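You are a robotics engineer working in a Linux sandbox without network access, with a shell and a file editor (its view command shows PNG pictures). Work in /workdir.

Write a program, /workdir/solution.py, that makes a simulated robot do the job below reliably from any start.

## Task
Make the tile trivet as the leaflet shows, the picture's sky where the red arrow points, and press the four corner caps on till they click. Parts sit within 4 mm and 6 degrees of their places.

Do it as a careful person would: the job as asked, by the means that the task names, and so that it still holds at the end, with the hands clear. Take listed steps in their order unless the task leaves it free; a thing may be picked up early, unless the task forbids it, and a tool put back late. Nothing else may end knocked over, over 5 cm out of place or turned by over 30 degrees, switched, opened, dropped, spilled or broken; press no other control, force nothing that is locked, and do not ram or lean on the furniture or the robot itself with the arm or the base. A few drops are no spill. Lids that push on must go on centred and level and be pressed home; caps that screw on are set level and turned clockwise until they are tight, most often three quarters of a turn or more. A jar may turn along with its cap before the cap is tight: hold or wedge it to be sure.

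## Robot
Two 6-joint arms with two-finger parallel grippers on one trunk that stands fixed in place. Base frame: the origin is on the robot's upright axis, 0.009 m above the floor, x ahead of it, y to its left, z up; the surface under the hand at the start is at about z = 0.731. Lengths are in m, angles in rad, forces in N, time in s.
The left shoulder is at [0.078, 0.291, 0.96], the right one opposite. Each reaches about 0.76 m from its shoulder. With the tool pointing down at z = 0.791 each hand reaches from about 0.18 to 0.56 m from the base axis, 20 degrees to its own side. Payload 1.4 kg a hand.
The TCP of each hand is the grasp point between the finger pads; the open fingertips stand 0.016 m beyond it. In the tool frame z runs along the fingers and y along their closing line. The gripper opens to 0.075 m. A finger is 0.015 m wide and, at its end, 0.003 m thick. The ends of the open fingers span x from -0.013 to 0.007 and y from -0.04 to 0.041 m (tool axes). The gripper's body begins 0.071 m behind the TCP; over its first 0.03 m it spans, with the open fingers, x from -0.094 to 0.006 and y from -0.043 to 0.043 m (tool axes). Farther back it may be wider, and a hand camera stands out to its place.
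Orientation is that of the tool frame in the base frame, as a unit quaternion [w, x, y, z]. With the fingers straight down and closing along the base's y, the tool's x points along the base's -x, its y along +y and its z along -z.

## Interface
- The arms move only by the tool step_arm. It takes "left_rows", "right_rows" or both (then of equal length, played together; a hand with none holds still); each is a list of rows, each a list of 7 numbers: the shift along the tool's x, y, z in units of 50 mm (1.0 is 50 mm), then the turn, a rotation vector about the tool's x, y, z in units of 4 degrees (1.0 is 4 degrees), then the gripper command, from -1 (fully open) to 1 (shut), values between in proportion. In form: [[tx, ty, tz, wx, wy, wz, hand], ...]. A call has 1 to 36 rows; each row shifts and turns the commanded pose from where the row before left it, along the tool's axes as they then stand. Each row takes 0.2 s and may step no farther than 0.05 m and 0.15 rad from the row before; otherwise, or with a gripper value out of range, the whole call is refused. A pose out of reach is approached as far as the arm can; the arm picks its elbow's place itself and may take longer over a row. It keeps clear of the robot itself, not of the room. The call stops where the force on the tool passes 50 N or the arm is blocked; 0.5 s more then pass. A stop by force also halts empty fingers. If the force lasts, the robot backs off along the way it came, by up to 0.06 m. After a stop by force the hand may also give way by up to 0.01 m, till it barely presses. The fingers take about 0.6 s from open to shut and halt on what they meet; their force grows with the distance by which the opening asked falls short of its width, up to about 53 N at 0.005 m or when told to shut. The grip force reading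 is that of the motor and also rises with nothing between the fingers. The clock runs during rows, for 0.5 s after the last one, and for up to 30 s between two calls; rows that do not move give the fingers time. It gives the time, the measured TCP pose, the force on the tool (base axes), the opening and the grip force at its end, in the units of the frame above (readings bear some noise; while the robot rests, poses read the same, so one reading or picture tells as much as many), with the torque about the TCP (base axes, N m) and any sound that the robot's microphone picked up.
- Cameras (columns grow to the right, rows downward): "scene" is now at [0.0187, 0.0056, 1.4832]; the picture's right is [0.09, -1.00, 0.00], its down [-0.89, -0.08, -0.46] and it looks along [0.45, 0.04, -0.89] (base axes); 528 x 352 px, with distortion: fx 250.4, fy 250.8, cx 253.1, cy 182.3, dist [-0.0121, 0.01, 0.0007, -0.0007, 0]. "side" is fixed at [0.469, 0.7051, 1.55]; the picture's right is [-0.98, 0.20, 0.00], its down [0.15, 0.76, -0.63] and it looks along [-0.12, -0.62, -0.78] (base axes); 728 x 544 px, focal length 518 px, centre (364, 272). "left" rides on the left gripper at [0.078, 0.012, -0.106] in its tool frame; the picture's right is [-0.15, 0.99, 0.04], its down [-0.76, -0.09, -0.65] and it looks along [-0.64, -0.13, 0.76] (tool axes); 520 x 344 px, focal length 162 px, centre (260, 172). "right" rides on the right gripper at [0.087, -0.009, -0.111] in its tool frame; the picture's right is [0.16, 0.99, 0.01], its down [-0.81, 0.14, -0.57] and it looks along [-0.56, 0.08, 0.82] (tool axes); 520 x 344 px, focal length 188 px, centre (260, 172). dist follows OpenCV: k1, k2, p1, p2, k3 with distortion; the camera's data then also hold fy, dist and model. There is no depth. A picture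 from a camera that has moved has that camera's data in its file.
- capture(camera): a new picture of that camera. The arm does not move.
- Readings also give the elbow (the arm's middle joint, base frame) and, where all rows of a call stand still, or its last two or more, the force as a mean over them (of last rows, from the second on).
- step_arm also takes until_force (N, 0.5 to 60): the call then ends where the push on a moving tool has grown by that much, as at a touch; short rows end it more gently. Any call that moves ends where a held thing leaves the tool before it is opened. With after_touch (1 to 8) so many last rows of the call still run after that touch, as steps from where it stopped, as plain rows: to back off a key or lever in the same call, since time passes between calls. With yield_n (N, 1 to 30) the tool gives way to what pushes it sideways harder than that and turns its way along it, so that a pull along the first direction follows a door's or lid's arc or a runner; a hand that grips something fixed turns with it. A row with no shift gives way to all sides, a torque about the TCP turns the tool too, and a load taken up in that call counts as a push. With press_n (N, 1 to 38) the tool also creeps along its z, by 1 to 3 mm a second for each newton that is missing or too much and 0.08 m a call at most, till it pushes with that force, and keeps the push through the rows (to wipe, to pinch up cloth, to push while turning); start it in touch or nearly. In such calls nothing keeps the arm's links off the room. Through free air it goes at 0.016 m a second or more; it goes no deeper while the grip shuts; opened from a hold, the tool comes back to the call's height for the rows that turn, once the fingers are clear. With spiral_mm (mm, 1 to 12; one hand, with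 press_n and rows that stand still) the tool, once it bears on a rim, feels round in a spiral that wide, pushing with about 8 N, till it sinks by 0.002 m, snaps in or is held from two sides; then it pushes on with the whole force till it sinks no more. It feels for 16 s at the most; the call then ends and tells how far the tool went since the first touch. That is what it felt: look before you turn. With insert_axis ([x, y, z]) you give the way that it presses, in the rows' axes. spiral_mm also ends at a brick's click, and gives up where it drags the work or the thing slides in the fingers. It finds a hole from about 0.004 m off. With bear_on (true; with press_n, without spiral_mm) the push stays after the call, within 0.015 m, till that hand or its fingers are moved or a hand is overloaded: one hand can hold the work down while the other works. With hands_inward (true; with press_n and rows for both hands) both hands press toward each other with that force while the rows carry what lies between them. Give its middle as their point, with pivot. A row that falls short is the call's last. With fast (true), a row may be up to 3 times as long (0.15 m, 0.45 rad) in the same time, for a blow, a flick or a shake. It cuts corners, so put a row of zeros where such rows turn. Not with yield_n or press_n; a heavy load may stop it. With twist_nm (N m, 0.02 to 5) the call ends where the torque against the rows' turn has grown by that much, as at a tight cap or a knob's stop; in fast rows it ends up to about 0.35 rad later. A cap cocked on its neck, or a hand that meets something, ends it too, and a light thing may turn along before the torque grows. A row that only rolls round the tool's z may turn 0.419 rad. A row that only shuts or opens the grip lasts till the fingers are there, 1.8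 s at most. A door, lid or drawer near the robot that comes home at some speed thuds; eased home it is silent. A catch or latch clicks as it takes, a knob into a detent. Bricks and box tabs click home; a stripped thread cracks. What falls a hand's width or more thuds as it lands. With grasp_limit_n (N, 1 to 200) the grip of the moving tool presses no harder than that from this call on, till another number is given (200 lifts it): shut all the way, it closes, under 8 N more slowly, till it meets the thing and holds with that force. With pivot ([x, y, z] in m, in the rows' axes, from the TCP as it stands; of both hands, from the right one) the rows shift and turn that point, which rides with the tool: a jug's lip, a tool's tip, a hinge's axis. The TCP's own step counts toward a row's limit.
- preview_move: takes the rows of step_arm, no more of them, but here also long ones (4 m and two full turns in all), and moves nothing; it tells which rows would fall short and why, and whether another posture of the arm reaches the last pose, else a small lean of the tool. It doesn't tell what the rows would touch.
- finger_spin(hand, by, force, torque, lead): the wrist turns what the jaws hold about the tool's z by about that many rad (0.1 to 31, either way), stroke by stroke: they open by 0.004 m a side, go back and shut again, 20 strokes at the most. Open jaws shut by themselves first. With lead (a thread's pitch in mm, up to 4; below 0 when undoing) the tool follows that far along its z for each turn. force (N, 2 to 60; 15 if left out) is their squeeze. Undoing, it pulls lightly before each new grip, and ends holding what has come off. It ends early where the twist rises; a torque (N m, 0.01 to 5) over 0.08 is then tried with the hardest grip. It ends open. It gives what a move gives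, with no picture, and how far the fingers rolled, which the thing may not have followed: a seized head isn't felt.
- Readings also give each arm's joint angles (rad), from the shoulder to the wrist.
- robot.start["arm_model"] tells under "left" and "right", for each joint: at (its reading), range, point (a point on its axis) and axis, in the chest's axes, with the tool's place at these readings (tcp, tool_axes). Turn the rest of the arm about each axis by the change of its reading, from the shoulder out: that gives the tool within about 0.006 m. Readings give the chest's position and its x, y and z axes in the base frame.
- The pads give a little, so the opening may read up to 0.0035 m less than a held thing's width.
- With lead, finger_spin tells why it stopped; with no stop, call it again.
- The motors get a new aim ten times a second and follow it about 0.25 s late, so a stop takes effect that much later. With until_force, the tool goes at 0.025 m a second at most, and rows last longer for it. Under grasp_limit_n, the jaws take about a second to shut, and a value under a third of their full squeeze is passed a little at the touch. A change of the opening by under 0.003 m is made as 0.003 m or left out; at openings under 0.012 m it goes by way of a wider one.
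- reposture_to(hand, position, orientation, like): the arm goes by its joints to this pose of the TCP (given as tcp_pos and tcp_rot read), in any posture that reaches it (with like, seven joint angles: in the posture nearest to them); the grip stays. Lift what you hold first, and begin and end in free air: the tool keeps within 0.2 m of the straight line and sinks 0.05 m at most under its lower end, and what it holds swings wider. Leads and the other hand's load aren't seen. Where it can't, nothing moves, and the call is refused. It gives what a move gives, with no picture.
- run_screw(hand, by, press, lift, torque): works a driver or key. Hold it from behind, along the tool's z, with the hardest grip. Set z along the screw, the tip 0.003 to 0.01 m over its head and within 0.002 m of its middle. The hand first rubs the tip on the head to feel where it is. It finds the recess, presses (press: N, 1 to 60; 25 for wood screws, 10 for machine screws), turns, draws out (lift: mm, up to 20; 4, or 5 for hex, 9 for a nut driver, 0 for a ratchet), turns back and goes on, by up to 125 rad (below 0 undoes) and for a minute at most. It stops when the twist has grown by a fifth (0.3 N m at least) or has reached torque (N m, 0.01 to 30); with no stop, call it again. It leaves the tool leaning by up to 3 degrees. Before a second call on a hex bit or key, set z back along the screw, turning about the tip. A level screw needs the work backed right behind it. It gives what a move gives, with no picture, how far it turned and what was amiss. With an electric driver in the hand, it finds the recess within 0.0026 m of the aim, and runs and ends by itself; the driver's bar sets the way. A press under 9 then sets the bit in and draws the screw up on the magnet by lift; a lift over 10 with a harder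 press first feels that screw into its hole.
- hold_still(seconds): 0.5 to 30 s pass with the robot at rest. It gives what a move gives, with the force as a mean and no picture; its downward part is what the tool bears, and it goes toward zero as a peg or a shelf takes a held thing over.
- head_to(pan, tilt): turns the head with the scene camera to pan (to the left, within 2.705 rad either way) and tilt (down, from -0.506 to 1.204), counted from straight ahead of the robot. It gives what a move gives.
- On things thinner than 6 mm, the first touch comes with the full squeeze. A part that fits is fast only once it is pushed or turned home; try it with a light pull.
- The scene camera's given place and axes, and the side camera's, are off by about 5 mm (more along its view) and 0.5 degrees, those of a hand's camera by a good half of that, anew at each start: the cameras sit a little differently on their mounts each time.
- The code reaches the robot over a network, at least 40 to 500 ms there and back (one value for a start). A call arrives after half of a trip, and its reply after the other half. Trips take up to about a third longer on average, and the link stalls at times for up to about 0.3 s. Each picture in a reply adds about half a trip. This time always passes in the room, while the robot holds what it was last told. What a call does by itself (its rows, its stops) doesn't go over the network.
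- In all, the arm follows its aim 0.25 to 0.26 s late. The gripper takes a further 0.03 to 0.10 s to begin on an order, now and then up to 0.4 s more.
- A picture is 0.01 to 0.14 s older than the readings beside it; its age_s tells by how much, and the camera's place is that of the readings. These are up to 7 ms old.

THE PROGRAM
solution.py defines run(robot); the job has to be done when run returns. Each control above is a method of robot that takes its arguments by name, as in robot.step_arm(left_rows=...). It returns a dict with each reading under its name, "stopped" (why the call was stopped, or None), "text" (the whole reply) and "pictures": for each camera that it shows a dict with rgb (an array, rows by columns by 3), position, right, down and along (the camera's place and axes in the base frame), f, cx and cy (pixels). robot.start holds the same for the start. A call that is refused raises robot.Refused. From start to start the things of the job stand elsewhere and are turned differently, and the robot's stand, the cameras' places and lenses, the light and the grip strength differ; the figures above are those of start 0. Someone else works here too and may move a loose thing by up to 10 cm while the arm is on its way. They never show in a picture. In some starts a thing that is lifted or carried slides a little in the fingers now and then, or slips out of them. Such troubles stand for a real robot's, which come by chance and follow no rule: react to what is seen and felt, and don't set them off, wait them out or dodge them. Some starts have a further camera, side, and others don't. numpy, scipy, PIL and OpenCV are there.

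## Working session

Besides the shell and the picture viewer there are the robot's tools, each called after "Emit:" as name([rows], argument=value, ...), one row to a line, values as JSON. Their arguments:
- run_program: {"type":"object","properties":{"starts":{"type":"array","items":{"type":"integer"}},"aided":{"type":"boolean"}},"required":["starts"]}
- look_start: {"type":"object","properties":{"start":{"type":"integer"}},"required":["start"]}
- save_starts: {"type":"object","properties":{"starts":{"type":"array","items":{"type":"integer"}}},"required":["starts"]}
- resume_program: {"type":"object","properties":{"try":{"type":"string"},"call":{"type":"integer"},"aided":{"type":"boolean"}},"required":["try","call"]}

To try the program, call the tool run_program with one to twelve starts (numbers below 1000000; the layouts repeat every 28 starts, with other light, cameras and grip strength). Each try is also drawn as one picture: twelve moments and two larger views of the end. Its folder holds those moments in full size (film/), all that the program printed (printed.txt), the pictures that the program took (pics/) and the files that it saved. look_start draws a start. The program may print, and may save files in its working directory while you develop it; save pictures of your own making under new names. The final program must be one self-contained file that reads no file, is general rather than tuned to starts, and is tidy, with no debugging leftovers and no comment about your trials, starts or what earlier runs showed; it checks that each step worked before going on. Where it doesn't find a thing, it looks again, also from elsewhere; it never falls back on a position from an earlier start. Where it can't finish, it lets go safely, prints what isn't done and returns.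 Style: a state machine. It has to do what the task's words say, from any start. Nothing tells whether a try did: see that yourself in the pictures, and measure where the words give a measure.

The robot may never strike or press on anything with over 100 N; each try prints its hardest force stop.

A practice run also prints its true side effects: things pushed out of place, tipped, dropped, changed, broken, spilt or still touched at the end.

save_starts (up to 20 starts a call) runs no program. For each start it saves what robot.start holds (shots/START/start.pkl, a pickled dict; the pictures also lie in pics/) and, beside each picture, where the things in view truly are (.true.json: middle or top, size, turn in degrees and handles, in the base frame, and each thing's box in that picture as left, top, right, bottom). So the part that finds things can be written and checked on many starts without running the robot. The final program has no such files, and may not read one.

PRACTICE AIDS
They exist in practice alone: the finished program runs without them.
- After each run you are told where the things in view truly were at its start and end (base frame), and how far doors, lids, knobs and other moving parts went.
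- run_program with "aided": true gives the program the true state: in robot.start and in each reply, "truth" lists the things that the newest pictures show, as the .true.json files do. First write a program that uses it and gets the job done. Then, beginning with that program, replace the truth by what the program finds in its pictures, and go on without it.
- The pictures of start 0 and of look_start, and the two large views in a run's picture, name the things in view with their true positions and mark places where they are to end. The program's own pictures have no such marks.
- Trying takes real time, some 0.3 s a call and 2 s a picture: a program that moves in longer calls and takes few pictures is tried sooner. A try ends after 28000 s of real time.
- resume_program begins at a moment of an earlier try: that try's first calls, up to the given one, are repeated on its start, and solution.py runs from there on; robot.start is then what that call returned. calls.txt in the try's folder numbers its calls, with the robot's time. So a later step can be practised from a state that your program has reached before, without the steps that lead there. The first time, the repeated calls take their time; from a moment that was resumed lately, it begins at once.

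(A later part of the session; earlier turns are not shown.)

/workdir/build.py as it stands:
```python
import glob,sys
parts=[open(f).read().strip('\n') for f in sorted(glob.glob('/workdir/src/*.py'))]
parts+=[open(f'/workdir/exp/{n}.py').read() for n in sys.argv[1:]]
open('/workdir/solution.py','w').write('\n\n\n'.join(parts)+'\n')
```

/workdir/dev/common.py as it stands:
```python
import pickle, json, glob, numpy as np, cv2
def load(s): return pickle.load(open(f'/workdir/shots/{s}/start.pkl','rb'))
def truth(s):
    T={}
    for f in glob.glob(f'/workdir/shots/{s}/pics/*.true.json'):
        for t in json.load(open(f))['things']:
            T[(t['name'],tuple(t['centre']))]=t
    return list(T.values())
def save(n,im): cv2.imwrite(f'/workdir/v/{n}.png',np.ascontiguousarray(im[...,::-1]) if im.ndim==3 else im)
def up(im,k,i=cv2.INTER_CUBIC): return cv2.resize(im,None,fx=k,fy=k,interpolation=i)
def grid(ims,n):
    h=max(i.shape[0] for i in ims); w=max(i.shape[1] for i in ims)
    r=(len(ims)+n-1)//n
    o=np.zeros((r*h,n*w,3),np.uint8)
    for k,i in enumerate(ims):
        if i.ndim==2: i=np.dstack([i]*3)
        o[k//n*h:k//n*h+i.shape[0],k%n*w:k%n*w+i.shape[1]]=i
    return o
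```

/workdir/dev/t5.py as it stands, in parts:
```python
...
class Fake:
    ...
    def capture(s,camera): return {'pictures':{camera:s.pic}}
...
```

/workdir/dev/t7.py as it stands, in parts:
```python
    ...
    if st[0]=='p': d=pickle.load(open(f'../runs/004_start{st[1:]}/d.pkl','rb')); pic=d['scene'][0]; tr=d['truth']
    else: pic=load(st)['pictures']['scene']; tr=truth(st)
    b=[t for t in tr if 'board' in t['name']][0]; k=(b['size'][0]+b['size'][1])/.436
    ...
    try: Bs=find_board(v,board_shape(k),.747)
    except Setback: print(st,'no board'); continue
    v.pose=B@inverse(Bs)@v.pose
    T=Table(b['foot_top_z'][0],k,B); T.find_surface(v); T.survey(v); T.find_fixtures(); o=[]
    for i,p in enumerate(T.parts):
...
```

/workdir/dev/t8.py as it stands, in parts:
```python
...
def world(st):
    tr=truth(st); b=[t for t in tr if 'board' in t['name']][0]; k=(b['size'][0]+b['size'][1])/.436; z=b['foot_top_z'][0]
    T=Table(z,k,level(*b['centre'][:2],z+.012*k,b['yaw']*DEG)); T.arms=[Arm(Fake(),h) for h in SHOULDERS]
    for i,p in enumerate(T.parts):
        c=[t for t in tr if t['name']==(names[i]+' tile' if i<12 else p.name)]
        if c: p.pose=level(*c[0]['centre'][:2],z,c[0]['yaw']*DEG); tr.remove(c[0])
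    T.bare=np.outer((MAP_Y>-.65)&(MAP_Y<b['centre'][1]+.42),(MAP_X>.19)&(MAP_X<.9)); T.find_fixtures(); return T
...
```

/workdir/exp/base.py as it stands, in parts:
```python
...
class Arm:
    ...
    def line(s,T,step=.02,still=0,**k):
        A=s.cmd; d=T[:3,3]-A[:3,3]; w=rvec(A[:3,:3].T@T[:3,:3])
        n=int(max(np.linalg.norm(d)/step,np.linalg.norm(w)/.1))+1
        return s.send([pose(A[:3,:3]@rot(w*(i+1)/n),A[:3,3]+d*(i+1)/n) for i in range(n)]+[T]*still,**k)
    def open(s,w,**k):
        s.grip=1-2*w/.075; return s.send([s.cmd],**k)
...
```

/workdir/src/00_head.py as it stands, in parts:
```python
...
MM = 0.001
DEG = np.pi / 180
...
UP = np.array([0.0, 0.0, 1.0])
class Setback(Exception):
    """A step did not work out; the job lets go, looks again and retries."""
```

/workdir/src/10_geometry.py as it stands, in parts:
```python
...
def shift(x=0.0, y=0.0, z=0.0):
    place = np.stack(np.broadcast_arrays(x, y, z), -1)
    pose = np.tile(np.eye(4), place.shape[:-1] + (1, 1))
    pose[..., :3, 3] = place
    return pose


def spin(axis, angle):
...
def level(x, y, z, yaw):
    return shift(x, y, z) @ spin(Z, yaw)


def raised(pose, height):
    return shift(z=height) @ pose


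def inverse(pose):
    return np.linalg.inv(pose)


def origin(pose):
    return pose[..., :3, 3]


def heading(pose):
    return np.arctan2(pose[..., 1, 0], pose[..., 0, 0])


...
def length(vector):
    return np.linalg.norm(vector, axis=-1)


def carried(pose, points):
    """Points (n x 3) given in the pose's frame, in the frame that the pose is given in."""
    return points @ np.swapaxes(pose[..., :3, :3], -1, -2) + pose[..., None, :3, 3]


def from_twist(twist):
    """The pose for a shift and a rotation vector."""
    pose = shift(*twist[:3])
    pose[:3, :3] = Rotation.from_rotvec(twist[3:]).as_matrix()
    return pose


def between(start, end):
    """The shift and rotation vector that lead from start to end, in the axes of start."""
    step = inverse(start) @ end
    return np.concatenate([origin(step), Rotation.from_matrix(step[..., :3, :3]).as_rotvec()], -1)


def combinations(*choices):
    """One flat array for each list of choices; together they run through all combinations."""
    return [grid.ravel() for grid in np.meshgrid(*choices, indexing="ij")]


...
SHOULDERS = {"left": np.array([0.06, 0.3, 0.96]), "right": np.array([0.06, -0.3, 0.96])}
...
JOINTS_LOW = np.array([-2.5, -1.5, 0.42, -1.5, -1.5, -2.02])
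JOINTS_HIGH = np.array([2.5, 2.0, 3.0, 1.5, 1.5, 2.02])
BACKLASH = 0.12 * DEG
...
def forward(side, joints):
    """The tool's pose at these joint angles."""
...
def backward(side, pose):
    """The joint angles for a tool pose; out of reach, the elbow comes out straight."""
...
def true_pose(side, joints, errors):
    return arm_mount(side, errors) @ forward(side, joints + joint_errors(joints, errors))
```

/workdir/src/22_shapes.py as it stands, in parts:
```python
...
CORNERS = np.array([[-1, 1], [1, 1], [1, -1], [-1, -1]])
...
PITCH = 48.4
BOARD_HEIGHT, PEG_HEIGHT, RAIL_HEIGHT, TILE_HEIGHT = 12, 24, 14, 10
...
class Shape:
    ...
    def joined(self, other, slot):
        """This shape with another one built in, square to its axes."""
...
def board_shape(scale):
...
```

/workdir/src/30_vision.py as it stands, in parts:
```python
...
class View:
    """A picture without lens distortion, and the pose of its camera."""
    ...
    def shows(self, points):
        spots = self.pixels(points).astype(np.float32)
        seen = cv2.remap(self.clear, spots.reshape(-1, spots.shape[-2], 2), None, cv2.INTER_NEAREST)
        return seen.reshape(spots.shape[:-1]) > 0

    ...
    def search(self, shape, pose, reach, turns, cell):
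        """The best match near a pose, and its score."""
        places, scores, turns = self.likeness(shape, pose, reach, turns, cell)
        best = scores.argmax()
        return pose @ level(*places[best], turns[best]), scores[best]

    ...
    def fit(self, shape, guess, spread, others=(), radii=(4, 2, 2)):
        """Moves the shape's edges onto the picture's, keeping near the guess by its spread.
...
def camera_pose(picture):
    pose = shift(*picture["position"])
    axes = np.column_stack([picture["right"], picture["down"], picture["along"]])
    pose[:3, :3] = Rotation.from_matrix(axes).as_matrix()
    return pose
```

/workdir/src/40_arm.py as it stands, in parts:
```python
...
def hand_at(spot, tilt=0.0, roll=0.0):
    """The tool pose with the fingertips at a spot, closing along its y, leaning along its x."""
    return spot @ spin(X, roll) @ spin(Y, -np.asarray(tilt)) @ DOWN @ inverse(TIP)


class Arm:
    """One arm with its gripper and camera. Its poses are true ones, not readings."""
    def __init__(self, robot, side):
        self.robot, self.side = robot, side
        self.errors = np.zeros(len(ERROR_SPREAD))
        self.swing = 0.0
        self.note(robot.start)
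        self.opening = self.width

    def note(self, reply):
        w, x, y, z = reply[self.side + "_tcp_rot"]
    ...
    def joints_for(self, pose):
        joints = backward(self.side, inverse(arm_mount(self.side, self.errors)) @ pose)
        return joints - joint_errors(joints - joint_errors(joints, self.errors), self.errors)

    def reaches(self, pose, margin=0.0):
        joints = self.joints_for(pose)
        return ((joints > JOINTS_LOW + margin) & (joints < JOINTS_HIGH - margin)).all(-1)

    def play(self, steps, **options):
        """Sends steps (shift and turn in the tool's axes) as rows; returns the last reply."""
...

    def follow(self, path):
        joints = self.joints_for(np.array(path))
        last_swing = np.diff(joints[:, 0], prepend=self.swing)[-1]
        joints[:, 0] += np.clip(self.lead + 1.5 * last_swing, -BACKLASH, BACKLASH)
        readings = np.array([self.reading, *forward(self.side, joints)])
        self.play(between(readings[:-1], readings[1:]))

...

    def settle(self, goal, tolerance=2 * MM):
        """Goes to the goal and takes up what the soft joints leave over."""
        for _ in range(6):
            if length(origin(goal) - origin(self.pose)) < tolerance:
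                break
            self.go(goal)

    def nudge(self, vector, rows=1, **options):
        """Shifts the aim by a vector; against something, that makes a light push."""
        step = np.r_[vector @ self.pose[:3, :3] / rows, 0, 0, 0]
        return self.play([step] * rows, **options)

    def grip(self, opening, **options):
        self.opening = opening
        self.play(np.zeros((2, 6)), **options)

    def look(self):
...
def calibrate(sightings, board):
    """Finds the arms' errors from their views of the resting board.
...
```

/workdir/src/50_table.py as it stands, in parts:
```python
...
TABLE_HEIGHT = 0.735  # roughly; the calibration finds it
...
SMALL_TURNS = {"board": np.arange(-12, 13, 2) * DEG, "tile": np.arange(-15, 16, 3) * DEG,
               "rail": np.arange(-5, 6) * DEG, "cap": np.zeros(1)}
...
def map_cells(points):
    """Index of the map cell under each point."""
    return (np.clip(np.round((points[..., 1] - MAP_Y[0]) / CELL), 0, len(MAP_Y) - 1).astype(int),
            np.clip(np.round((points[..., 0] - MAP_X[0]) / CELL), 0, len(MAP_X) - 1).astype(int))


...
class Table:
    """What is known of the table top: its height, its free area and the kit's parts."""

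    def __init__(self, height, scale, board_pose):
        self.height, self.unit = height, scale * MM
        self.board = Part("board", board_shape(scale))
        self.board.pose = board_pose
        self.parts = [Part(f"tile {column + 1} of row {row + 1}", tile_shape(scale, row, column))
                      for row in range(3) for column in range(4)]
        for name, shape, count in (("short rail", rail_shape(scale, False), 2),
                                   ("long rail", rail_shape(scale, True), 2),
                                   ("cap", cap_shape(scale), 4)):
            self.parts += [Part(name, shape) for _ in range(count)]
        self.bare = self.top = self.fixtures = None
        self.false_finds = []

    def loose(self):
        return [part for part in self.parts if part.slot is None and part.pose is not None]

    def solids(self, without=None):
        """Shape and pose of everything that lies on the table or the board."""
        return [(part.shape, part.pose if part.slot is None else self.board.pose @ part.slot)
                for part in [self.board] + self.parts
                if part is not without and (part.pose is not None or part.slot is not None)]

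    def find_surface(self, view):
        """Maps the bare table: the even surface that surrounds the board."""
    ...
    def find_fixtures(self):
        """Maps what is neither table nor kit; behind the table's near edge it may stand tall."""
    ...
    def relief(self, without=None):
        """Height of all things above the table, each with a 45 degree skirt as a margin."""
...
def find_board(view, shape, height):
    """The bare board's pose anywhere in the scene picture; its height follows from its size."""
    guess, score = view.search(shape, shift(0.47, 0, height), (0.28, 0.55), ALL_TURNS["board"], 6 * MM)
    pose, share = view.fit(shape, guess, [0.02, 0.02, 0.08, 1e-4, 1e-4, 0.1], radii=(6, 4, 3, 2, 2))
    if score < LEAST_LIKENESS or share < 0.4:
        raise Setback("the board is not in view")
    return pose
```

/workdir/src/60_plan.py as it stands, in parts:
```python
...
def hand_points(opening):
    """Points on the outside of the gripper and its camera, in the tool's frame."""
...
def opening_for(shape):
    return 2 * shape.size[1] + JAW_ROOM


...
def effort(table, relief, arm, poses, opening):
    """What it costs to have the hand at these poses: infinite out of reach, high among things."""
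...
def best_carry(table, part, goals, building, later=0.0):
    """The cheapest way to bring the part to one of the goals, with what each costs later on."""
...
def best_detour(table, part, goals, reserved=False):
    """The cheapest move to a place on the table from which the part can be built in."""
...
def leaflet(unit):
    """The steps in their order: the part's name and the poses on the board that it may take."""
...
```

```bash
cd /workdir && python - <<'E'
p='src/40_arm.py'; s=open(p).read()
a=s.index('    def follow'); b=s.index('    def settle')
s=s[:a]+'''    def follow(self, path, stride):
        """Moves through closely spaced poses, slowing down toward the last."""
        joints = np.r_[[self.joints], self.joints_for(path).clip(JOINTS_LOW, JOINTS_HIGH)]
        readings = forward(self.side, joints)
        steps = between(readings[:-1], readings[1:])
        rows = np.r_[0, np.cumsum(np.maximum(length(steps[:, :3]) / stride, length(steps[:, 3:]) / 0.12))]
        left = np.r_[np.arange(int(rows[-1]), 0, -1), 0.3, 0]
        marks = rows[-1] - left[left <= rows[-1]]
        joints = np.column_stack([np.interp(marks, rows, joint) for joint in joints.T])
        last_swing = np.diff(joints[:, 0], prepend=self.swing)[-3:].sum()
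        joints[:, 0] += np.clip(self.lead + 1.5 * last_swing, -BACKLASH, BACKLASH)
        readings = np.r_[[self.reading], forward(self.side, joints)]
        self.play(between(readings[:-1], readings[1:]))

    def go(self, goal, stride=0.012):
        """Moves along a straight line."""
        self.follow(straight(self.pose, goal), stride)

    def route(self, goal):
        """Poses on a direct way to the goal that keeps off the arm's own column."""
        shoulder = SHOULDERS[self.side]
        poses = true_pose(self.side, np.linspace(self.joints, self.joints_for(goal), 60), self.errors)
        swung = origin(poses) - shoulder
        x, y, z = np.linspace(swung[0], swung[-1], len(poses)).T
        radius = np.maximum(np.hypot(x, y), np.minimum(length(swung[:, :2]), 0.3))
        bearing = np.arctan2(y, x)
        poses = spin(Z, bearing - np.arctan2(swung[:, 1], swung[:, 0])) @ poses
        poses[:, :3, 3] = shoulder + np.c_[radius * np.cos(bearing), radius * np.sin(bearing), z]
        return poses

'''+s[b:]
s=s.replace("        self.opening = self.width\n","        self.opening = self.width\n        self.load = self.hold = None  # the part in the fingers, and its pose in the tool's frame\n")
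open(p,'w').write(s)
p='src/10_geometry.py'; s=open(p).read()
s=s.replace('''def combinations''','''def straight(start, end):
    """Poses along the straight line from start to end."""
    whole = between(start, end)
    return np.array([start @ from_twist(share * whole) for share in np.linspace(0.1, 1, 10)])


def combinations''')
open(p,'w').write(s)
p='src/50_table.py'; s=open(p).read()
s=s.replace("def __init__(self, height, scale, board_pose):\n        self.height, self.unit = height, scale * MM","def __init__(self, arms, scale, board_pose):\n        self.arms, self.unit = arms, scale * MM\n        self.height = board_pose[2, 3] - BOARD_HEIGHT * self.unit")
open(p,'w').write(s)
E
sed -i 's/T=Table(z,k,/T=Table([],k,/' dev/t8.py; sed -i "s/T=Table(b\['foot_top_z'\]\[0\],k,B)/T=Table([],k,B)/" dev/t7.py
cat > src/70_skills.py <<'E'
# ---------------------------------------------------------------- handling

# How far a pose may lie from its guess (x, y, z, roll, pitch, yaw).
ON_TABLE = np.array([5 * MM, 5 * MM, 1 * MM, 0.2 * DEG, 0.2 * DEG, 4 * DEG])
IN_HAND = {"tile": np.array([3 * MM, 1 * MM, 0.7 * MM, 0.2 * DEG, 1 * DEG, 0.5 * DEG]),
           "rail": np.array([3 * MM, 1 * MM, 0.7 * MM, 0.2 * DEG, 1 * DEG, 0.5 * DEG]),
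           "cap": np.array([3 * MM, 1 * MM, 0.05 * MM, 0.1 * DEG, 0.1 * DEG, 0.1 * DEG])}


class Handler:
    """Moves the arms over the table, and picks parts up and puts them down."""

    def __init__(self, robot):
        self.robot = robot
        self.arms = [Arm(robot, side) for side in SHOULDERS]
        self.table = None
        self.scene_error = shift()

    def travel(self, arm, goal):
        """Takes the hand to the goal, over whatever lies between."""
        path = arm.route(goal)
        if self.table:
            points = hand_points(max(arm.width, arm.opening))
            if arm.load:
                half_x, half_y, _ = arm.load.shape.size
                underside = np.c_[tuple(combinations(np.linspace(-half_x, half_x, 15), [-half_y, half_y], 0))]
                points = np.r_[points, carried(arm.hold, underside)]
            points = carried(path, points)
            ground = self.table.relief(arm.load)[map_cells(points)] + self.table.height
            lift = (ground + 0.008 - points[..., 2]).max(1).clip(0, 0.12)
            path = raised(path, ndimage.uniform_filter1d(ndimage.maximum_filter1d(lift, 25), 13))
        arm.follow(np.r_[straight(arm.pose, path[0]), path, straight(path[-1], goal)], 0.04)
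        arm.settle(goal, 6 * MM)

    def park(self, arm):
        outward = np.sign(SHOULDERS[arm.side][1])
        aside = hand_at(level(0.2, 0.56 * outward, 0.96, 1.1 * outward))
        if length(origin(aside) - origin(arm.pose)) > 0.03:
            self.travel(arm, aside)

    def call(self, arm, goal):
        """Brings an arm to the goal with the other one out of the way."""
        for other in self.arms:
            if other is not arm:
                self.park(other)
        self.travel(arm, goal)

    def overview(self):
        for arm in sorted(self.arms, key=lambda arm: -abs(arm.pose[1, 3])):
            self.park(arm)
        picture = self.robot.capture(camera="scene")["pictures"]["scene"]
        return View(picture, self.scene_error @ camera_pose(picture))

    def locate(self, arm, part, reach):
        """Measures a loose part with the hand camera."""
        view, shape = arm.look(), part.shape
        guess, score = view.search(shape, part.pose, reach, SMALL_TURNS[shape.kind], 1.25 * MM)
        spread = ON_TABLE * ([1, 1, 0.05, 1, 1, 0.01] if shape.kind == "cap" else 1)
        pose, share = view.fit(shape, guess, spread, self.table.solids(part), radii=(3, 2, 2))
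        if score < 0.6 or share < 0.4:
            self.table.false_finds.append((shape, origin(part.pose)))
            part.pose = None
            raise Setback(f"the {part.name} is not where it was seen")
        part.pose = pose

    def touch_down(self, arm, depth):
        """Lowers the hand until it rests lightly on something, about this far below."""
        arm.nudge(-UP * (depth + 2 * MM), 1 + int(depth / 0.005))
        for _ in range(5):
            before = arm.pose[2, 3]
            arm.nudge(-UP * 2 * MM)
            if before - arm.pose[2, 3] < 0.5 * MM:
                return
        raise Setback("found nothing to rest on")

    def pick(self, arm, part, grasp):
        arm.opening = opening_for(part.shape)
        self.call(arm, raised(part.pose @ grasp, HOVER))
        self.locate(arm, part, 0.02)
        above = part.shape.size[2] + 5 * MM
        for _ in range(4):
            arm.go(raised(part.pose @ grasp, above))
            self.locate(arm, part, 0.008)
            if length((origin(part.pose @ grasp) - origin(arm.pose))[:2]) < 2 * MM:
                break
        arm.settle(part.pose @ grasp, 1.2 * MM)
        arm.grip(0)
        if abs(arm.width - 2 * part.shape.size[1] + 1 * MM) > 3.5 * MM:
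            raise Setback(f"the fingers missed the {part.name}")
        along, _, deep = origin(inverse(arm.pose) @ part.pose) - origin(inverse(grasp))
        arm.load, arm.hold = part, shift(along, 0, deep) @ inverse(grasp)
        arm.go(raised(arm.pose, 0.02))
        self.check_hold(arm, arm.look())

    def check_hold(self, arm, view):
        """Measures how the part sits in the fingers."""
        shape = arm.load.shape
        if arm.width < 2 * shape.size[1] - 5 * MM:
            raise Setback(f"the {arm.load.name} slipped out")
        if shape.kind == "cap":
            arm.hold = arm.hold @ spin(Z, np.arctan2(-arm.hold[1, 0], arm.hold[1, 1]))
        crosswise = abs(arm.hold[1, 0]) > 0.7
        spread = IN_HAND[shape.kind][[1, 0, 2, 4, 3, 5] if crosswise else slice(None)]
        pose, share = view.fit(shape, arm.pose @ arm.hold, spread, radii=(3, 2))
        if share < 0.4:
            raise Setback(f"the {arm.load.name} has shifted in the fingers")
        arm.hold = inverse(arm.pose) @ pose

    def let_go(self, arm, rise):
        arm.grip(arm.width + 6 * MM)
        arm.load = arm.hold = None
        arm.settle(raised(arm.pose, rise), 4 * MM)

    def put_down(self, arm, goal):
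        """Sets the held part on the table."""
        part = arm.load
        self.travel(arm, raised(goal @ inverse(arm.hold), HOVER))
        self.check_hold(arm, arm.look())
        arm.settle(raised(goal @ inverse(arm.hold), 4 * MM), 3 * MM)
        self.touch_down(arm, 3 * MM)
        pose = arm.pose @ arm.hold
        part.pose = level(pose[0, 3], pose[1, 3], self.table.height, heading(pose))
        self.let_go(arm, 0.03)
E
cat > src/75_build.py <<'E'
# ---------------------------------------------------------------- building

class Builder(Handler):
    """Fits the parts to the board."""

    def sight_board(self, arm, view):
        """The board's pose as this arm's camera sees it now."""
        board = self.table.board
        others = [(arm.load.shape, arm.pose @ arm.hold)] if arm.load else []
        pose, share = view.fit(board.shape, board.pose, ON_TABLE, others, radii=(5, 3, 2))
        if share < 0.75:
            guess, _ = view.search(board.shape, board.pose, 0.03, SMALL_TURNS["board"], 2 * MM)
            pose, share = max((pose, share), view.fit(board.shape, guess, ON_TABLE, others),
                              key=lambda found: found[1])
        if share < 0.5:
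            raise Setback("the board is not where it was")
        board.pose = level(pose[0, 3], pose[1, 3], board.pose[2, 3], heading(pose))
        return pose

    def align(self, arm, goal, tolerance):
        """Steers the held part to a pose over the board by eye; returns the board's pose."""
        ends = np.outer([-1, 1], [arm.load.shape.size[0], 0, 0])
        for attempt in range(14):
            view = arm.look()
            self.check_hold(arm, view)
            board = self.sight_board(arm, view)
            miss = carried(board @ goal, ends) - carried(arm.pose @ arm.hold, ends)
            if length(miss * [1, 1, 0.5]).max() < tolerance * (1 + 0.08 * attempt):
                return board
            arm.go(board @ goal @ inverse(arm.hold))
        raise Setback(f"the {arm.load.name} does not come to rest over its place")

    def offset(self, arm, place):
        """How far the two ends of the held part are from a place, in its axes."""
        ends = np.outer([-1, 1], [arm.load.shape.size[0], 0, 0])
        return carried(inverse(place) @ arm.pose @ arm.hold, ends) - ends

    def fit_rail(self, arm, slot):
        """Threads a rail onto its two pegs and lets it down."""
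        unit = self.table.unit
        threaded = PEG_HEIGHT * unit - arm.load.shape.boxes[1, 0, 2]
        tiled = any(part.slot is not None and part.shape.kind == "tile" for part in self.table.parts)
        lowest = TILE_HEIGHT * unit if tiled else 0
        for _ in range(4):
            place = self.align(arm, raised(slot, threaded + 4 * MM), 0.9 * MM) @ slot
            arm.nudge(-UP * 0.012, 4)
            for sway in CORNERS * 2 * MM:
                if self.offset(arm, place)[:, 2].max() > threaded - 4 * MM:
                    arm.nudge(np.r_[sway, 0])
                    arm.nudge(np.r_[-sway, 0])
            if self.offset(arm, place)[:, 2].max() < threaded - 4 * MM:
                break
            arm.nudge(UP * 0.014)
        else:
            raise Setback("the rail does not go onto its pegs")
        self.touch_down(arm, max(self.offset(arm, place)[:, 2].mean() - lowest, 0))
        self.let_go(arm, 0.03)

    def fingers_to(self, arm, spot):
        """Brings the shut fingers over a spot on the board, their flat sides toward its y."""
        turn, tilt, roll = combinations([0, np.pi], BUILD_TILTS, np.array([-10, 0, 10]) * DEG)
        hands = hand_at(spot @ spin(Z, turn) @ shift(z=7 * MM * np.abs(np.sin(tilt))), tilt, roll)
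        costs = np.array([effort(self.table, self.table.fixtures, other, self.table.board.pose @ hands, 0)
                          + 0.2 * length(other.joints_for(self.table.board.pose @ hands) - other.joints)
                          + (tilt / 0.3) ** 2 + (roll / 0.12) ** 2 + 2 * (other is not arm)
                          for other in self.arms])
        which, best = np.unravel_index(costs.argmin(), costs.shape)
        if np.isinf(costs.min()):
            raise Setback("the board is out of reach")
        arm, hand = self.arms[which], hands[best]
        arm.opening = 0
        self.call(arm, raised(self.table.board.pose @ hand, 0.02))
        hand = self.sight_board(arm, arm.look()) @ hand
        arm.settle(raised(hand, 0.014), 2.5 * MM)
        arm.settle(hand, 1.2 * MM)
        return arm

    def push_tile(self, arm, slot, turn, way):
        """Pushes a tile home along its y, turned by turn, from this far out."""
        spot = slot @ spin(Z, turn) @ shift(0, -PITCH / 2 * self.table.unit - way - 0.011, 3 * MM)
        arm = self.fingers_to(arm, spot)
        direction = (self.table.board.pose @ spot)[:3, 1]
        arm.nudge(direction * (way + 0.014), 5)
        arm.nudge(-direction * 0.011)
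        arm.settle(raised(arm.pose, 0.025), 4 * MM)
        return arm

    def lay_tile(self, arm, slot):
        """Sets a tile against its left neighbour, short of its place, and pushes it home.

        The last one of a row is slid in along the right rail.
        """
        pitch = PITCH * self.table.unit
        column = round(slot[0, 3] / pitch + 1.5)
        short = 0.013
        side, back = (1, pitch + 5 * MM) if column == 3 else (-1, short)
        start = slot @ shift(-side * 4 * MM, -back)
        self.align(arm, raised(start, 0.019), 2 * MM)
        board = self.align(arm, raised(start, 2.5 * MM), 1 * MM)
        arm.nudge(board[:3, 0] * side * 9 * MM, 3)
        if column == 3:
            arm.nudge(board[:3, 1] * 0.016, 4)
            if self.offset(arm, board @ start)[:, 1].mean() < 8 * MM:
                raise Setback("the row's last tile does not go in")
            arm.nudge(board[:3, 1] * (back - short - 0.016), 4)
        self.touch_down(arm, 1 * MM)
        way = -self.offset(arm, board @ slot)[:, 1].mean()
        self.let_go(arm, 0.02)
        arm = self.push_tile(arm, slot, 0, way)
        if column == 2:
            arm = self.push_tile(arm, slot, np.pi / 2, 0)
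        return arm

    def press_cap(self, arm, slot):
        raise NotImplementedError
E
cat > src/80_job.py <<'E'
# ---------------------------------------------------------------- the job

def viewpoints(arm, board, count):
    """Varied poses from which the arm's camera sees the board, well above the table."""
    random = np.random.default_rng(1)
    x, y, z, turn, tilt, roll = random.uniform([-0.2, -0.2, 0.07, -2.6, -0.3, -0.45],
                                               [0.06, 0.2, 0.18, 2.6, 0.7, 0.45], (6000, 6)).T
    poses = hand_at(shift(*origin(board)) @ level(x, y, z, turn), tilt, roll)
    poses = poses[arm.reaches(poses, 0.15)]
    hand = carried(poses, hand_points(0))
    poses = poses[(hand[..., 0].min(1) > 0.22) & (hand[..., 0].max(1) < board[0, 3] + 0.12)
                  & (hand[..., 2].min(1) > board[2, 3] + 0.06)]
    marks = carried(board, np.c_[tuple(combinations([-0.1, 0, 0.1], [-0.08, 0, 0.08], 0))])
    shown = arm.look().shows(carried(arm.pose @ inverse(poses), marks)).sum(1)
    sight = origin(poses @ arm.mount) - origin(board)
    poses = poses[(shown >= 7) & (length(sight) < 0.33) & (sight[:, 2] > 0.6 * length(sight))]
    if len(poses) < count:
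        raise Setback("the board is too far away to look at")
    joints = arm.joints_for(poses) * [3, 2, 1.5, 1.5, 2, 0.8]
    chosen = [length(joints - joints.mean(0)).argmin()]
    while len(chosen) < count:
        chosen.append(length(joints[:, None] - joints[chosen]).min(1).argmax())
    return poses[sorted(chosen, key=lambda index: joints[index, 5])]


class Job(Builder):
    """The state machine. Each state is a method that returns the next one, or None at the end."""

    def __init__(self, robot):
        super().__init__(robot)
        self.steps = leaflet(MM)
        self.carry = None
        self.setbacks = 0

    def run(self, state):
        while state:
            try:
                state = state()
            except (Setback, self.robot.Refused) as trouble:
                print("Setback:", trouble)
                self.setbacks += 1
                state = self.recover if self.setbacks < 8 else None

    def measure_up(self):
        """Finds the board, and from views of it the kit's scale and the arms' errors."""
        self.robot.head_to(pan=0.0, tilt=1.05)
        scene = self.overview()
        face = TABLE_HEIGHT + BOARD_HEIGHT * MM
        eye, seen = origin(scene.pose), find_board(scene, board_shape(1), face)
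        scale = (eye[2] - face) / (eye[2] - seen[2, 3])
        board, shape = level(*eye + scale * (origin(seen) - eye), heading(seen)), board_shape(scale)
        sightings = {}
        for arm in self.arms:
            arm.grip(0.02)
            sightings[arm] = []
            for pose in viewpoints(arm, board, 12):
                self.call(arm, pose)
                view = arm.look()
                guess, _ = view.search(shape, board, 0.06, SMALL_TURNS["board"], 3 * MM)
                found, share = view.fit(shape, guess, np.repeat([0.02, 0.1], 3), radii=(10, 6, 4, 2, 2))
                if share > 0.8:
                    sightings[arm].append((arm.joints, arm.mount, inverse(view.pose) @ found))
            if len(sightings[arm]) < 8:
                raise Setback("too few good views of the board")
        scene = self.overview()
        if length(between(seen, find_board(scene, board_shape(1), face))[[0, 1, 5]] * [1, 1, 0.1]) > 2 * MM:
            raise Setback("the board was moved")
        board, factor = calibrate(sightings, board)
        self.table = table = Table(self.arms, scale * factor, board)
        self.steps = leaflet(table.unit)
        self.scene_error = board @ inverse(find_board(scene, table.board.shape, face))
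        scene.pose = self.scene_error @ scene.pose
        table.find_surface(scene)
        table.survey(scene)
        table.find_fixtures()
        return self.plan

    def survey(self):
        view, board = self.overview(), self.table.board
        guess, _ = view.search(board.shape, board.pose, 0.12, np.arange(-40, 41, 5) * DEG, 5 * MM)
        board.pose, _ = view.fit(board.shape, guess, ON_TABLE * [1, 1, 1e-3, 1e-3, 1e-3, 1], radii=(2, 1.5, 1.5))
        self.table.survey(view)
        return self.plan

    def plan(self):
        name, slots = self.steps[0]
        goals = self.table.board.pose @ slots
        parts = [part for part in self.table.loose() if part.name == name]
        if not parts:
            raise Setback(f"no {name} in sight")
        self.carry = min((best_carry(self.table, part, goals, True) for part in parts), key=lambda c: c.cost)
        self.then = self.build
        if self.carry.cost > DETOUR_COST:
            detour = min((best_detour(self.table, part, goals) for part in parts), key=lambda c: c.cost)
            if detour.cost < self.carry.cost:
                self.carry, self.then = detour, self.move_over
        if np.isinf(self.carry.cost):
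            raise Setback(f"cannot reach the {name}")
        return self.fetch

    def fetch(self):
        self.pick(self.carry.arm, self.carry.part, self.carry.grasp)
        return self.then

    def move_over(self):
        self.put_down(self.carry.arm, self.carry.goal)
        return self.survey

    def build(self):
        _, arm, part, _, goal = self.carry
        board = self.table.board
        slot = inverse(board.pose) @ goal
        self.travel(arm, raised(goal @ inverse(arm.hold), 0.036))
        skill = {"rail": self.fit_rail, "tile": self.lay_tile, "cap": self.press_cap}[part.shape.kind]
        arm = skill(arm, slot) or arm
        view = arm.look()
        place = self.sight_board(arm, view) @ slot
        pose, share = view.fit(part.shape, place, ON_TABLE)
        print(part.name, (between(place, pose) / np.repeat([MM, DEG], 3)).round(1), round(share, 2))
        part.slot = slot
        board.shape = board.shape.joined(part.shape, slot)
        self.steps.pop(0)
        self.setbacks = 0
        return self.survey if self.steps else None

    def recover(self):
        return None


def run(robot):
    job = Job(robot)
    job.run(job.measure_up)
E
cat > exp/rec.py <<'E'
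# ---- development wrapper: trace, record, checkpoints
import pickle as _pk, os as _os, time as _tm, sys as _sys
np.set_printoptions(precision=1,suppress=True,linewidth=250)
_U=np.repeat([MM,DEG],3)
class _Rec:
    def __init__(s,robot,n=0):
        s.r=robot; s.start=robot.start; s.Refused=robot.Refused; s.n=n; s.t=0; s.last={}
        s.f=open('rec.pkl','wb'); s.keep('start',{},robot.start)
    def keep(s,name,k,r):
        q={a:b for a,b in r.items() if a not in('pictures','truth')}
        q['pictures']={c:{a:b for a,b in p.items() if a!='rgb'} for c,p in (r.get('pictures') or {}).items()}
        if name=='capture':
            for c,p in r['pictures'].items(): q['pictures'][c]['png']=cv2.imencode('.png',np.asarray(p['rgb']))[1]
        _pk.dump((s.n,name,k,q),s.f); s.f.flush()
    def __getattr__(s,name):
        def f(**k):
            s.n+=1; r=getattr(s.r,name)(**k); s.t=r.get('time_s',s.t); s.keep(name,k,r)
            if name!='capture': s.last=r
            ex=[l for l in r.get('text','').split('\n') if any(w in l for w in('sound','click','thud','heard'))]
            if r.get('stopped') or ex: LOG('  !!',r.get('stopped'),ex)
            return r
        return f
_G={'log':None,'rob':None,'depth':0,'draw':None}
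def LOG(*a):
    print(_G['rob'].n,' '*_G['depth'],*[round(float(x),2) if isinstance(x,(float,np.floating)) else x for x in a],file=_G['log'],flush=True)
def _wrap(cls,name,pre=None,post=None):
    if not hasattr(cls,name): return
    f=getattr(cls,name)
    def g(s,*a,**k):
        if pre: pre(s,*a,**k)
        _G['depth']+=1
        try: r=f(s,*a,**k)
        finally: _G['depth']-=1
        if post: post(r,s,*a,**k)
        return r
    g.__name__=name; setattr(cls,name,g)
def _fitlog(r,v,sh,g,*a,**k):
    LOG('fit',sh.kind,between(g,r[0])/_U,r[1])
    if _G['draw']: _G['draw'](v,sh,g,r)
_wrap(View,'fit',post=_fitlog)
_wrap(View,'search',post=lambda r,v,sh,g,*a:v.pose[2,3]<1.3 and LOG('search',sh.kind,(between(g,r[0])/_U)[[0,1,5]],r[1]))
def _n0(s,*a,**k): s._p=s.pose
_wrap(Arm,'nudge',_n0,lambda r,s,v,*a,**k:LOG('nudge',v/MM,k or '','->',(origin(s.pose)-origin(s._p))/MM,between(s._p,s.pose)[3:]/DEG,np.array(r[s.side+'_contact_force'])))
_wrap(Arm,'go',_n0,lambda r,s,g,*a,**k:LOG('go',(origin(g)-origin(s._p))/MM,'left',(origin(g)-origin(s.pose))/MM,between(s.pose,g)[3:]/DEG))
_wrap(Arm,'grip',_n0,lambda r,s,o,**k:LOG('grip',o/MM,s.width/MM,(origin(s.pose)-origin(s._p))/MM))
_wrap(Handler,'travel',lambda s,a,g,*r,**k:LOG('travel',a.side,origin(g)/MM,a.joints_for(g)))
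for _n in 'pick put_down let_go touch_down align fit_rail lay_tile push_tile press_cap fingers_to tow draw_in seat tamp measure'.split():
    _wrap(Job,_n,lambda s,*a,_n=_n,**k:LOG(_n))
_wrap(Job,'offset',post=lambda r,*a:LOG('offset',r.ravel()/MM))
def _state(name):
    def pre(s):
        LOG('STATE',name,s.steps[0][0] if s.steps else '','t=%d real=%d'%(_G['rob'].t,_tm.time()-_G['t0']))
        if name=='fetch': c=s.carry; LOG('STATE  carry',c.cost,c.arm.side,c.part.name,origin(c.part.pose)[:2]/MM,'->',origin(c.goal)[:2]/MM,'tilt',np.arcsin(-c.grasp[2,0])/DEG)
        if name=='plan':
            _os.makedirs('ck',exist_ok=True)
            with open('ck/%d.pkl'%_G['rob'].n,'wb') as f: _P(f).dump({k:v for k,v in s.__dict__.items() if k not in('carry','then')})
    return pre
class _P(_pk.Pickler):
    def persistent_id(s,o):
        if o is _G['rob']: return 'robot'
        if isinstance(o,type) and globals().get(o.__name__) is o: return o.__name__
class _L(_pk.Unpickler):
    def persistent_load(s,i): return _G['rob'] if i=='robot' else globals()[i]
for _n in 'measure_up survey plan fetch move_over build recover arrange inspect check_step move_board reach_out look_around finish give_up'.split(): _wrap(Job,_n,_state(_n))
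_print=print
def print(*a,**k):
    if 'file' not in k and _G['log']: LOG('PRINT',*a)
    _print(*a,**k)
RESUME=None
def run(robot):
    _G['log']=open('log.txt','w'); _G['t0']=_tm.time(); _G['rob']=rob=_Rec(robot,RESUME[1] if RESUME else 0)
    job=Job(rob); _G['job']=job
    if RESUME:
        job.__dict__.update(_L(open('/workdir/runs/%s/ck/%d.pkl'%RESUME,'rb')).load())
        if 'after_resume' in globals(): return after_resume(job)
    job.run(job.plan if RESUME else job.measure_up)
E
python build.py rec
```

```text
(no output)
```

Emit:
run_program(starts=[15], aided=true)

```text
start 15: the program ran to its end; ended at 185 s after 134 calls; force stops 0; side effects: the hand isn't clear of tv short0; picture: runs/011_start15/film.png
truly, at the start (base frame, m): trivet board middle [0.407, -0.103, 0.762], turned -104.0 degrees; short rail middle [0.206, -0.053, 0.75], turned 75.0 degrees; long rail middle [0.317, 0.242, 0.75], turned 86.0 degrees; short rail middle [0.265, -0.014, 0.75], turned -100.0 degrees; long rail middle [0.429, -0.62, 0.75], turned 49.0 degrees; sun tile middle [0.517, 0.069, 0.748], turned 79.0 degrees; cloud tile middle [0.428, 0.25, 0.748], turned -122.0 degrees; balloon tile middle [0.544, -0.175, 0.748], turned 67.0 degrees; birds tile middle [0.446, 0.16, 0.748], turned -118.0 degrees; peak tile middle [0.18, -0.285, 0.748], turned 75.0 degrees; ridge tile middle [0.323, -0.506, 0.748], turned -96.0 degrees; basket tile middle [0.439, -0.386, 0.748], turned -132.0 degrees; house tile middle [0.302, -0.372, 0.748], turned -147.0 degrees; swan tile middle [0.425, 0.078, 0.748], turned -43.0 degrees; boat tile middle [0.62, 0.145, 0.748], turned 178.0 degrees; fir tile middle [0.491, -0.301, 0.748], turned 60.0 degrees
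truly, at the end (base frame, m): trivet board middle [0.407, -0.103, 0.762], turned -104.0 degrees; short rail middle [0.235, -0.065, 0.75], turned 89.0 degrees; long rail middle [0.317, 0.242, 0.75], turned 86.0 degrees; short rail middle [0.435, 0.007, 0.765], turned -14.0 degrees; long rail middle [0.429, -0.62, 0.75], turned 49.0 degrees; sun tile middle [0.517, 0.069, 0.748], turned 79.0 degrees; cloud tile middle [0.428, 0.25, 0.748], turned -122.0 degrees; balloon tile middle [0.544, -0.175, 0.748], turned 67.0 degrees; birds tile middle [0.446, 0.16, 0.748], turned -118.0 degrees; peak tile middle [0.18, -0.285, 0.748], turned 75.0 degrees; ridge tile middle [0.323, -0.506, 0.748], turned -96.0 degrees; basket tile middle [0.439, -0.386, 0.748], turned -132.0 degrees; house tile middle [0.302, -0.372, 0.748], turned -147.0 degrees; swan tile middle [0.425, 0.078, 0.748], turned -43.0 degrees; boat tile middle [0.62, 0.145, 0.748], turned 178.0 degrees; fir tile middle [0.491, -0.301, 0.748], turned 60.0 degrees
short rail [-0.3 -0.7 -1.   0.  -0.   0.1] 0.87
Setback: the short rail slipped out
```

```bash
cd /workdir && awk '/STATE plan/{p=1} p' runs/011_start15/log.txt | cut -c1-170
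```

```text
61  STATE plan short rail t=92 real=74
61  STATE fetch short rail t=92 real=74
61  STATE  carry 0.1 left short rail [262. -10.] -> [435.1  15.8] tilt 0.0
61   pick
61    travel left [265.5  12.  808.6] [-1.1  0.6  1.7  0.8 -0.  -0.8]
63    search rail [ 7.5 -5.  -0. ] 0.8
63    fit rail [ 0.5  0.9 -1.6 -0.   0.1  0. ] 0.74
64    go [  4.3   6.3 -31.3] left [ 3.2  3.2 -1.5] [ 0.2  0.2 -0.5]
65    search rail [-6.2 -1.2 -0. ] 0.76
65    fit rail [-1.5  0.9 -1.  -0.  -0.   0. ] 0.85
66    go [ 2.3 -4.6 -2.5] left [-0.1 -1.4  1.8] [-0.2 -0.  -0.2]
67    search rail [ 1.2 -1.3 -0. ] 0.71
67    fit rail [-1.3  1.5 -0.9  0.   0.1 -0. ] 0.89
68    go [ -0.3  -1.4 -18.9] left [-1.3  0.2 -1.6] [-0.1 -0.1  0.1]
69    go [-1.3  0.2 -1.6] left [-0.2  0.5  0.2] [ 0.  -0.1  0.2]
70    grip 0.0 20.1 [-0.4  0.1 -0.2]
71    go [ 0.  0. 20.] left [ 1.9 -3.3  6.6] [-0.5 -0.8  0. ]
72    fit rail [-0.5  0.  -0.2 -0.  -0.3 -0. ] 0.86
72  STATE build short rail t=114 real=87
72   travel left [413.2  20.7 812. ] [-0.7  1.   1.   1.1 -0.   0.4]
74    go [ 0.   3.3 -6.5] left [0.3 0.  0.9] [ 0.1 -0.1  0.2]
74   fit_rail
74    align
75     fit rail [ 0.  -0.3 -0.3 -0.  -0.2  0.3] 0.78
75     fit board [-0.7  0.2 -0.4 -0.1  0.2  0. ] 0.99
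76     go [ 0.6  0.2 -5.5] left [ 0.1 -0.2  1.1] [-0.1 -0.3  0.2]
77     fit rail [ 0.1  0.2 -0.2 -0.  -0.2 -0.1] 0.82
77     fit board [ 0.3 -0.2  0.1 -0.2  0.1 -0.1] 0.99
78     go [ 0.2 -0.2  1.5] left [ 0.5 -1.   2.9] [ 0.1 -0.2  0.1]
79     fit rail [ 0.5  0.1 -0.4 -0.   0.3  0. ] 0.88
79     fit board [ 0.6  0.6  0.9  0.1 -0.   0. ] 0.99
80     go [ 1.3 -1.6  3.8] left [-0.3 -0.6 -0.3] [0.2 0.  0.1]
81     fit rail [-0.2 -0.  -0.2 -0.  -0.2  0.1] 0.81
81     fit board [-0.6 -0.3  0.4 -0.1  0.1  0.1] 0.99
82    nudge [ -0.  -0. -12.]  -> [ 2.1 -1.6 -5.5] [ 0.3 -0.6  0. ] [ 0.8  0.3 -0.3]
82    offset [-3.3  0.9 25.3 -3.4  1.  23.4]
83    nudge [-2.  2.  0.]  -> [-2.5  2.2 -6.1] [-0.2  0.2 -0.1] [ 3.8 -2.3 -1.1]
84    nudge [ 2. -2.  0.]  -> [ 0.7 -0.5  2.6] [-0.  0. -0.] [ 0.2  1.6 -1. ]
84    offset [-1.1 -0.7 21.3 -1.1 -0.2 20.2]
84    offset [-1.1 -0.7 21.3 -1.1 -0.2 20.2]
84    offset [-1.1 -0.7 21.3 -1.1 -0.2 20.2]
84    offset [-1.1 -0.7 21.3 -1.1 -0.2 20.2]
84    offset [-1.1 -0.7 21.3 -1.1 -0.2 20.2]
84    touch_down
85     nudge [ -0.   -0.  -22.7]  -> [ 0.1 -0.7 -3. ] [ 0.1 -0.  -0.1] [-0.5  0.1  6.1]
86     nudge [-0. -0. -2.]  -> [-0.3  0.2 -0.2] [0. 0. 0.] [-0.4  2.   6.8]
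86    let_go
87     grip 26.1 26.1 [  3.8  -2.1 -13.6]
88     go [ 0.  0. 30.] left [ 3.1 -2.  11.5] [ 0.4 -1.  -0.1]
89     go [ 3.1 -2.  11.5] left [-0.   0.3 -0.3] [ 0.1 -0.1  0.1]
90   fit board [ 0.1  0.   0.3 -0.1  0.1 -0. ] 0.98
90   fit rail [-0.3 -0.7 -1.   0.  -0.   0.1] 0.87
90   PRINT short rail [-0.3 -0.7 -1.   0.  -0.   0.1] 0.87
90  STATE survey short rail t=132 real=104
90   travel left [200. 560. 976.] [ 1.   0.3  1.5  1.3  0.  -0. ]
92   fit board [ 0.5 -0.2 -0.   0.   0.  -0. ] 0.88
92  STATE plan short rail t=136 real=107
92  STATE fetch short rail t=136 real=107
92  STATE  carry 4.61 right short rail [206. -50.] -> [240. -60.] tilt 0.0
92   pick
92    travel right [215.5  -5.2 808.6] [ 1.1  0.6  1.8  0.8 -0.   0.3]
94    search rail [-6.2 -2.5 -2. ] 0.63
94    fit rail [ 5.   0.3 -1.8 -0.   0.   0.5] 0.91
95    go [  0.8   1.  -25. ] left [-1.  -2.1 -2.4] [-0.  -0.   0.7]
96    search rail [-3.7 -0.  -1. ] 0.63
96    fit rail [ 0.5 -0.3 -1.4 -0.   0.   0.9] 0.74
97    go [-1.4 -5.3 -3.8] left [2.6 2.5 3. ] [ 0.2 -0.6  0.3]
98    search rail [ 0.   1.3 -1. ] 0.66
98    fit rail [-0.7 -1.2 -0.5 -0.  -0.   1. ] 0.75
99    go [2.3 1.8 2.5] left [1.  0.1 1.2] [ 0.1 -0.3 -0.1]
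100    search rail [ 2.5 -0.  -1. ] 0.66
100    fit rail [-1.4 -0.3 -0.3 -0.   0.   0.9] 0.8
101    go [  1.6   1.1 -18.9] left [-2.1 -2.6 -4.1] [-0.2  0.7 -0.3]
102    go [-2.1 -2.6 -4.1] left [0.1 1.5 0.8] [-0.1  0.2 -0.2]
103    go [0.1 1.5 0.8] left [-0.1  0.5  1.3] [-0.1 -0.1 -0.1]
104    go [-0.1  0.5  1.3] left [-0.1  0.6  0.8] [-0.1 -0.1 -0.1]
105    grip 0.0 20.1 [-0.1  0.3 -0.1]
106    go [ 0.  0. 20.] left [-0.   0.6  3.3] [ 0.  -0.2  0. ]
107    fit rail [-1.   0.5 -0.3 -0.  -0.1  0.1] 0.74
107  STATE move_over short rail t=153 real=118
107   put_down
107    travel right [240.6 -13.4 807.9] [ 1.1  0.6  1.8  0.8 -0.   0.5]
109    fit rail [ 1.5 -0.4  0.4  0.   0.8 -0.3] 0.69
110    go [  2.7  -3.  -40.5] left [-2.  -2.6 -6.3] [-0.4  0.4  0.1]
111    go [-2.  -2.6 -6.3] left [-0.3  0.4  0.7] [-0.1  0.1  0.1]
111    touch_down
112     nudge [-0. -0. -5.]  -> [ 0.  -0.4 -5.2] [ 0. -0.  0.] [0.1 0.1 0.7]
113     nudge [-0. -0. -2.]  -> [ 0.3 -0.1 -0.5] [ 0. -0. -0.] [0.4 0.9 0.4]
114     nudge [-0. -0. -2.]  -> [ 0.1  0.1 -0.1] [ 0.  0. -0.] [-0.4 -0.5  1.6]
114    let_go
115     grip 26.1 26.1 [-0.4 -1.3 -2.1]
116     go [ 0.  0. 30.] left [0.6 1.4 5.4] [ 0.2 -0.4 -0. ]
117     go [0.6 1.4 5.4] left [-0.6 -0.8 -1.2] [-0.2  0.3 -0. ]
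117  STATE survey short rail t=163 real=126
117   travel right [ 200. -560.  976.] [-1.1  0.2  1.6  1.4 -0.   0. ]
119   fit board [ 0. -0. -0.  0.  0.  0.] 0.88
119  STATE plan short rail t=168 real=129
119  STATE fetch short rail t=168 real=130
119  STATE  carry 0.1 right short rail [237.8 -54.7] -> [ 386.  -204.9] tilt 0.0
119   pick
119    travel right [237.8 -77.  808.6] [ 1.   0.4  2.1  0.7 -0.   0.6]
121    search rail [-11.3  -2.5   0. ] 0.83
121    fit rail [ 1.5 -0.  -1.3 -0.  -0.   0.2] 0.62
122    go [ -0.8  -7.6 -29.2] left [ 0.2 -1.5  0.4] [-0.2  0.2 -0. ]
123    search rail [ 5.  -1.3  0. ] 0.77
123    fit rail [ 1.7  1.2 -1.4 -0.  -0.2 -0.1] 0.86
124    go [ 0.1  5.1 -1.1] left [0.7 4.4 1.8] [-0.  -0.2  0.1]
125    search rail [-1.2  0.  -0. ] 0.75
125    fit rail [ 1.8  0.6 -0.8 -0.  -0.1  0.1] 0.8
126    go [0.  4.9 1. ] left [-2.3 -3.2 -0.7] [-0.3  0.1  0.3]
127    search rail [-1.2 -1.3 -0. ] 0.78
127    fit rail [ 1.6  0.9  0.3 -0.  -0.1  0.1] 0.85
128    go [-2.  -2.8 -0.5] left [1.7 0.7 1.6] [ 0.3 -0.4  0.1]
129    search rail [-1.3 -1.3  0. ] 0.78
129    fit rail [ 1.2  1.5 -0.2 -0.  -0.1 -0.2] 0.9
130    go [  1.4   0.5 -18.4] left [-0.1 -1.3 -2.7] [-0.1  0.2 -0.1]
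131    go [-0.1 -1.3 -2.7] left [ 0.3 -0.1  0.1] [-0.1  0.2 -0.1]
132    grip 0.0 20.1 [ 0.4 -0.1 -0.5]
133    go [ 0.  0. 20.] left [2.  2.9 4.5] [ 0.4 -0.4  0.1]
134  PRINT Setback: the short rail slipped out
134  STATE recover short rail t=184 real=141
```

```bash
cd /workdir && cat > dev/replay.py <<'E'
"""replay.py RUN [calls...]: replays the run's own solution with overlays for the given calls"""
import sys,pickle,os,glob,numpy as np,cv2
from common import save,up,grid
def records(run):
    f=open(glob.glob(f'/workdir/runs/{run}*/rec.pkl')[0],'rb'); out=[]
    while True:
        try: out.append(pickle.load(f))
        except EOFError: return out
def pic(r):
    for c,p in r['pictures'].items():
        if 'png' in p: p=dict(p); p['rgb']=cv2.imdecode(p['png'],1); return c,p
def show(run,calls,crop=(0,0,520,260),z=1.5,n=2):
    R={r[0]:r for r in records(run)}; x0,y0,x1,y1=crop
    save('a',grid([up(pic(R[c][3])[1]['rgb'][y0:y1,x0:x1],z) for c in calls],n))
if __name__=='__main__': show(sys.argv[1],[int(c) for c in sys.argv[2:]])
E
ls runs/011_start15; cd dev; python replay.py 011 81 90 129 134; python - <<'E'
from replay import *
for n,name,k,r in records('011')[-4:]: print(n,name,r.get('right_width'),r.get('right_grip_force'),r.get('stopped'),r['text'][:80].replace('\n','|'))
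E
cat > ../exp/e6.py <<'E'
import pickle
def run(robot):
    a=Arm(robot,'left'); b=Arm(robot,'right'); rng=np.random.default_rng(0); out=[]
    cmd=[a.reading.copy()]
    def send(tag,Q):
        P=np.r_[[cmd[0]],forward('left',np.array(Q))]; cmd[0]=P[-1]
        r=a.play(between(P[:-1],P[1:])); out.append((tag,np.array(Q),backward('left',a.reading),r['left_contact_force'],r['time_s']))
    b.go(hand_at(level(.3,-.45,.95,-.5)),.04)
    q0=backward('left',hand_at(level(.43,.05,.80,-1.2),.1))
    send('go',np.linspace(backward('left',cmd[0]),q0,20)[1:])
    for d in np.r_[1:13,11:-13:-1,-11:1]: send('ramp',[q0+d*.002])
    d=np.zeros(6)
    for i in range(100): d=.7*d+rng.normal(0,.006,6); send('one',[q0+d])
    for i in range(50): e=d; d=.7*d+rng.normal(0,.006,6); send('three',q0+np.linspace(e,d,4)[1:])
    for i in range(25): d=.7*d+rng.normal(0,.006,6); send('dither',[q0+d+s for s in (.024,-.02,.016,-.012,.008,-.004,0)])
    for i in range(25): d=.7*d+rng.normal(0,.006,6); send('side',[q0+d+s for s in (-.03,-.03,-.012,0)])
    pickle.dump((q0,out),open('d.pkl','wb'))
E
cd .. ; python build.py e6
```

```text
calls.txt
ck
film
film.png
log.txt
pics
printed.txt
rec.pkl
solution.py
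131 step_arm 0.0301 0.1 None time_s: 182.4|left_tcp_pos: [0.2105, 0.5653, 0.9721]|left_tcp_rot: [0.01, -0.485
132 step_arm 0.0201 51.7 None time_s: 183.6|left_tcp_pos: [0.2105, 0.5653, 0.9721]|left_tcp_rot: [0.01, -0.485
133 step_arm 0.0112 0.1 None time_s: 184.7|left_tcp_pos: [0.2105, 0.5653, 0.9721]|left_tcp_rot: [0.01, -0.485
134 capture None None None taken
```

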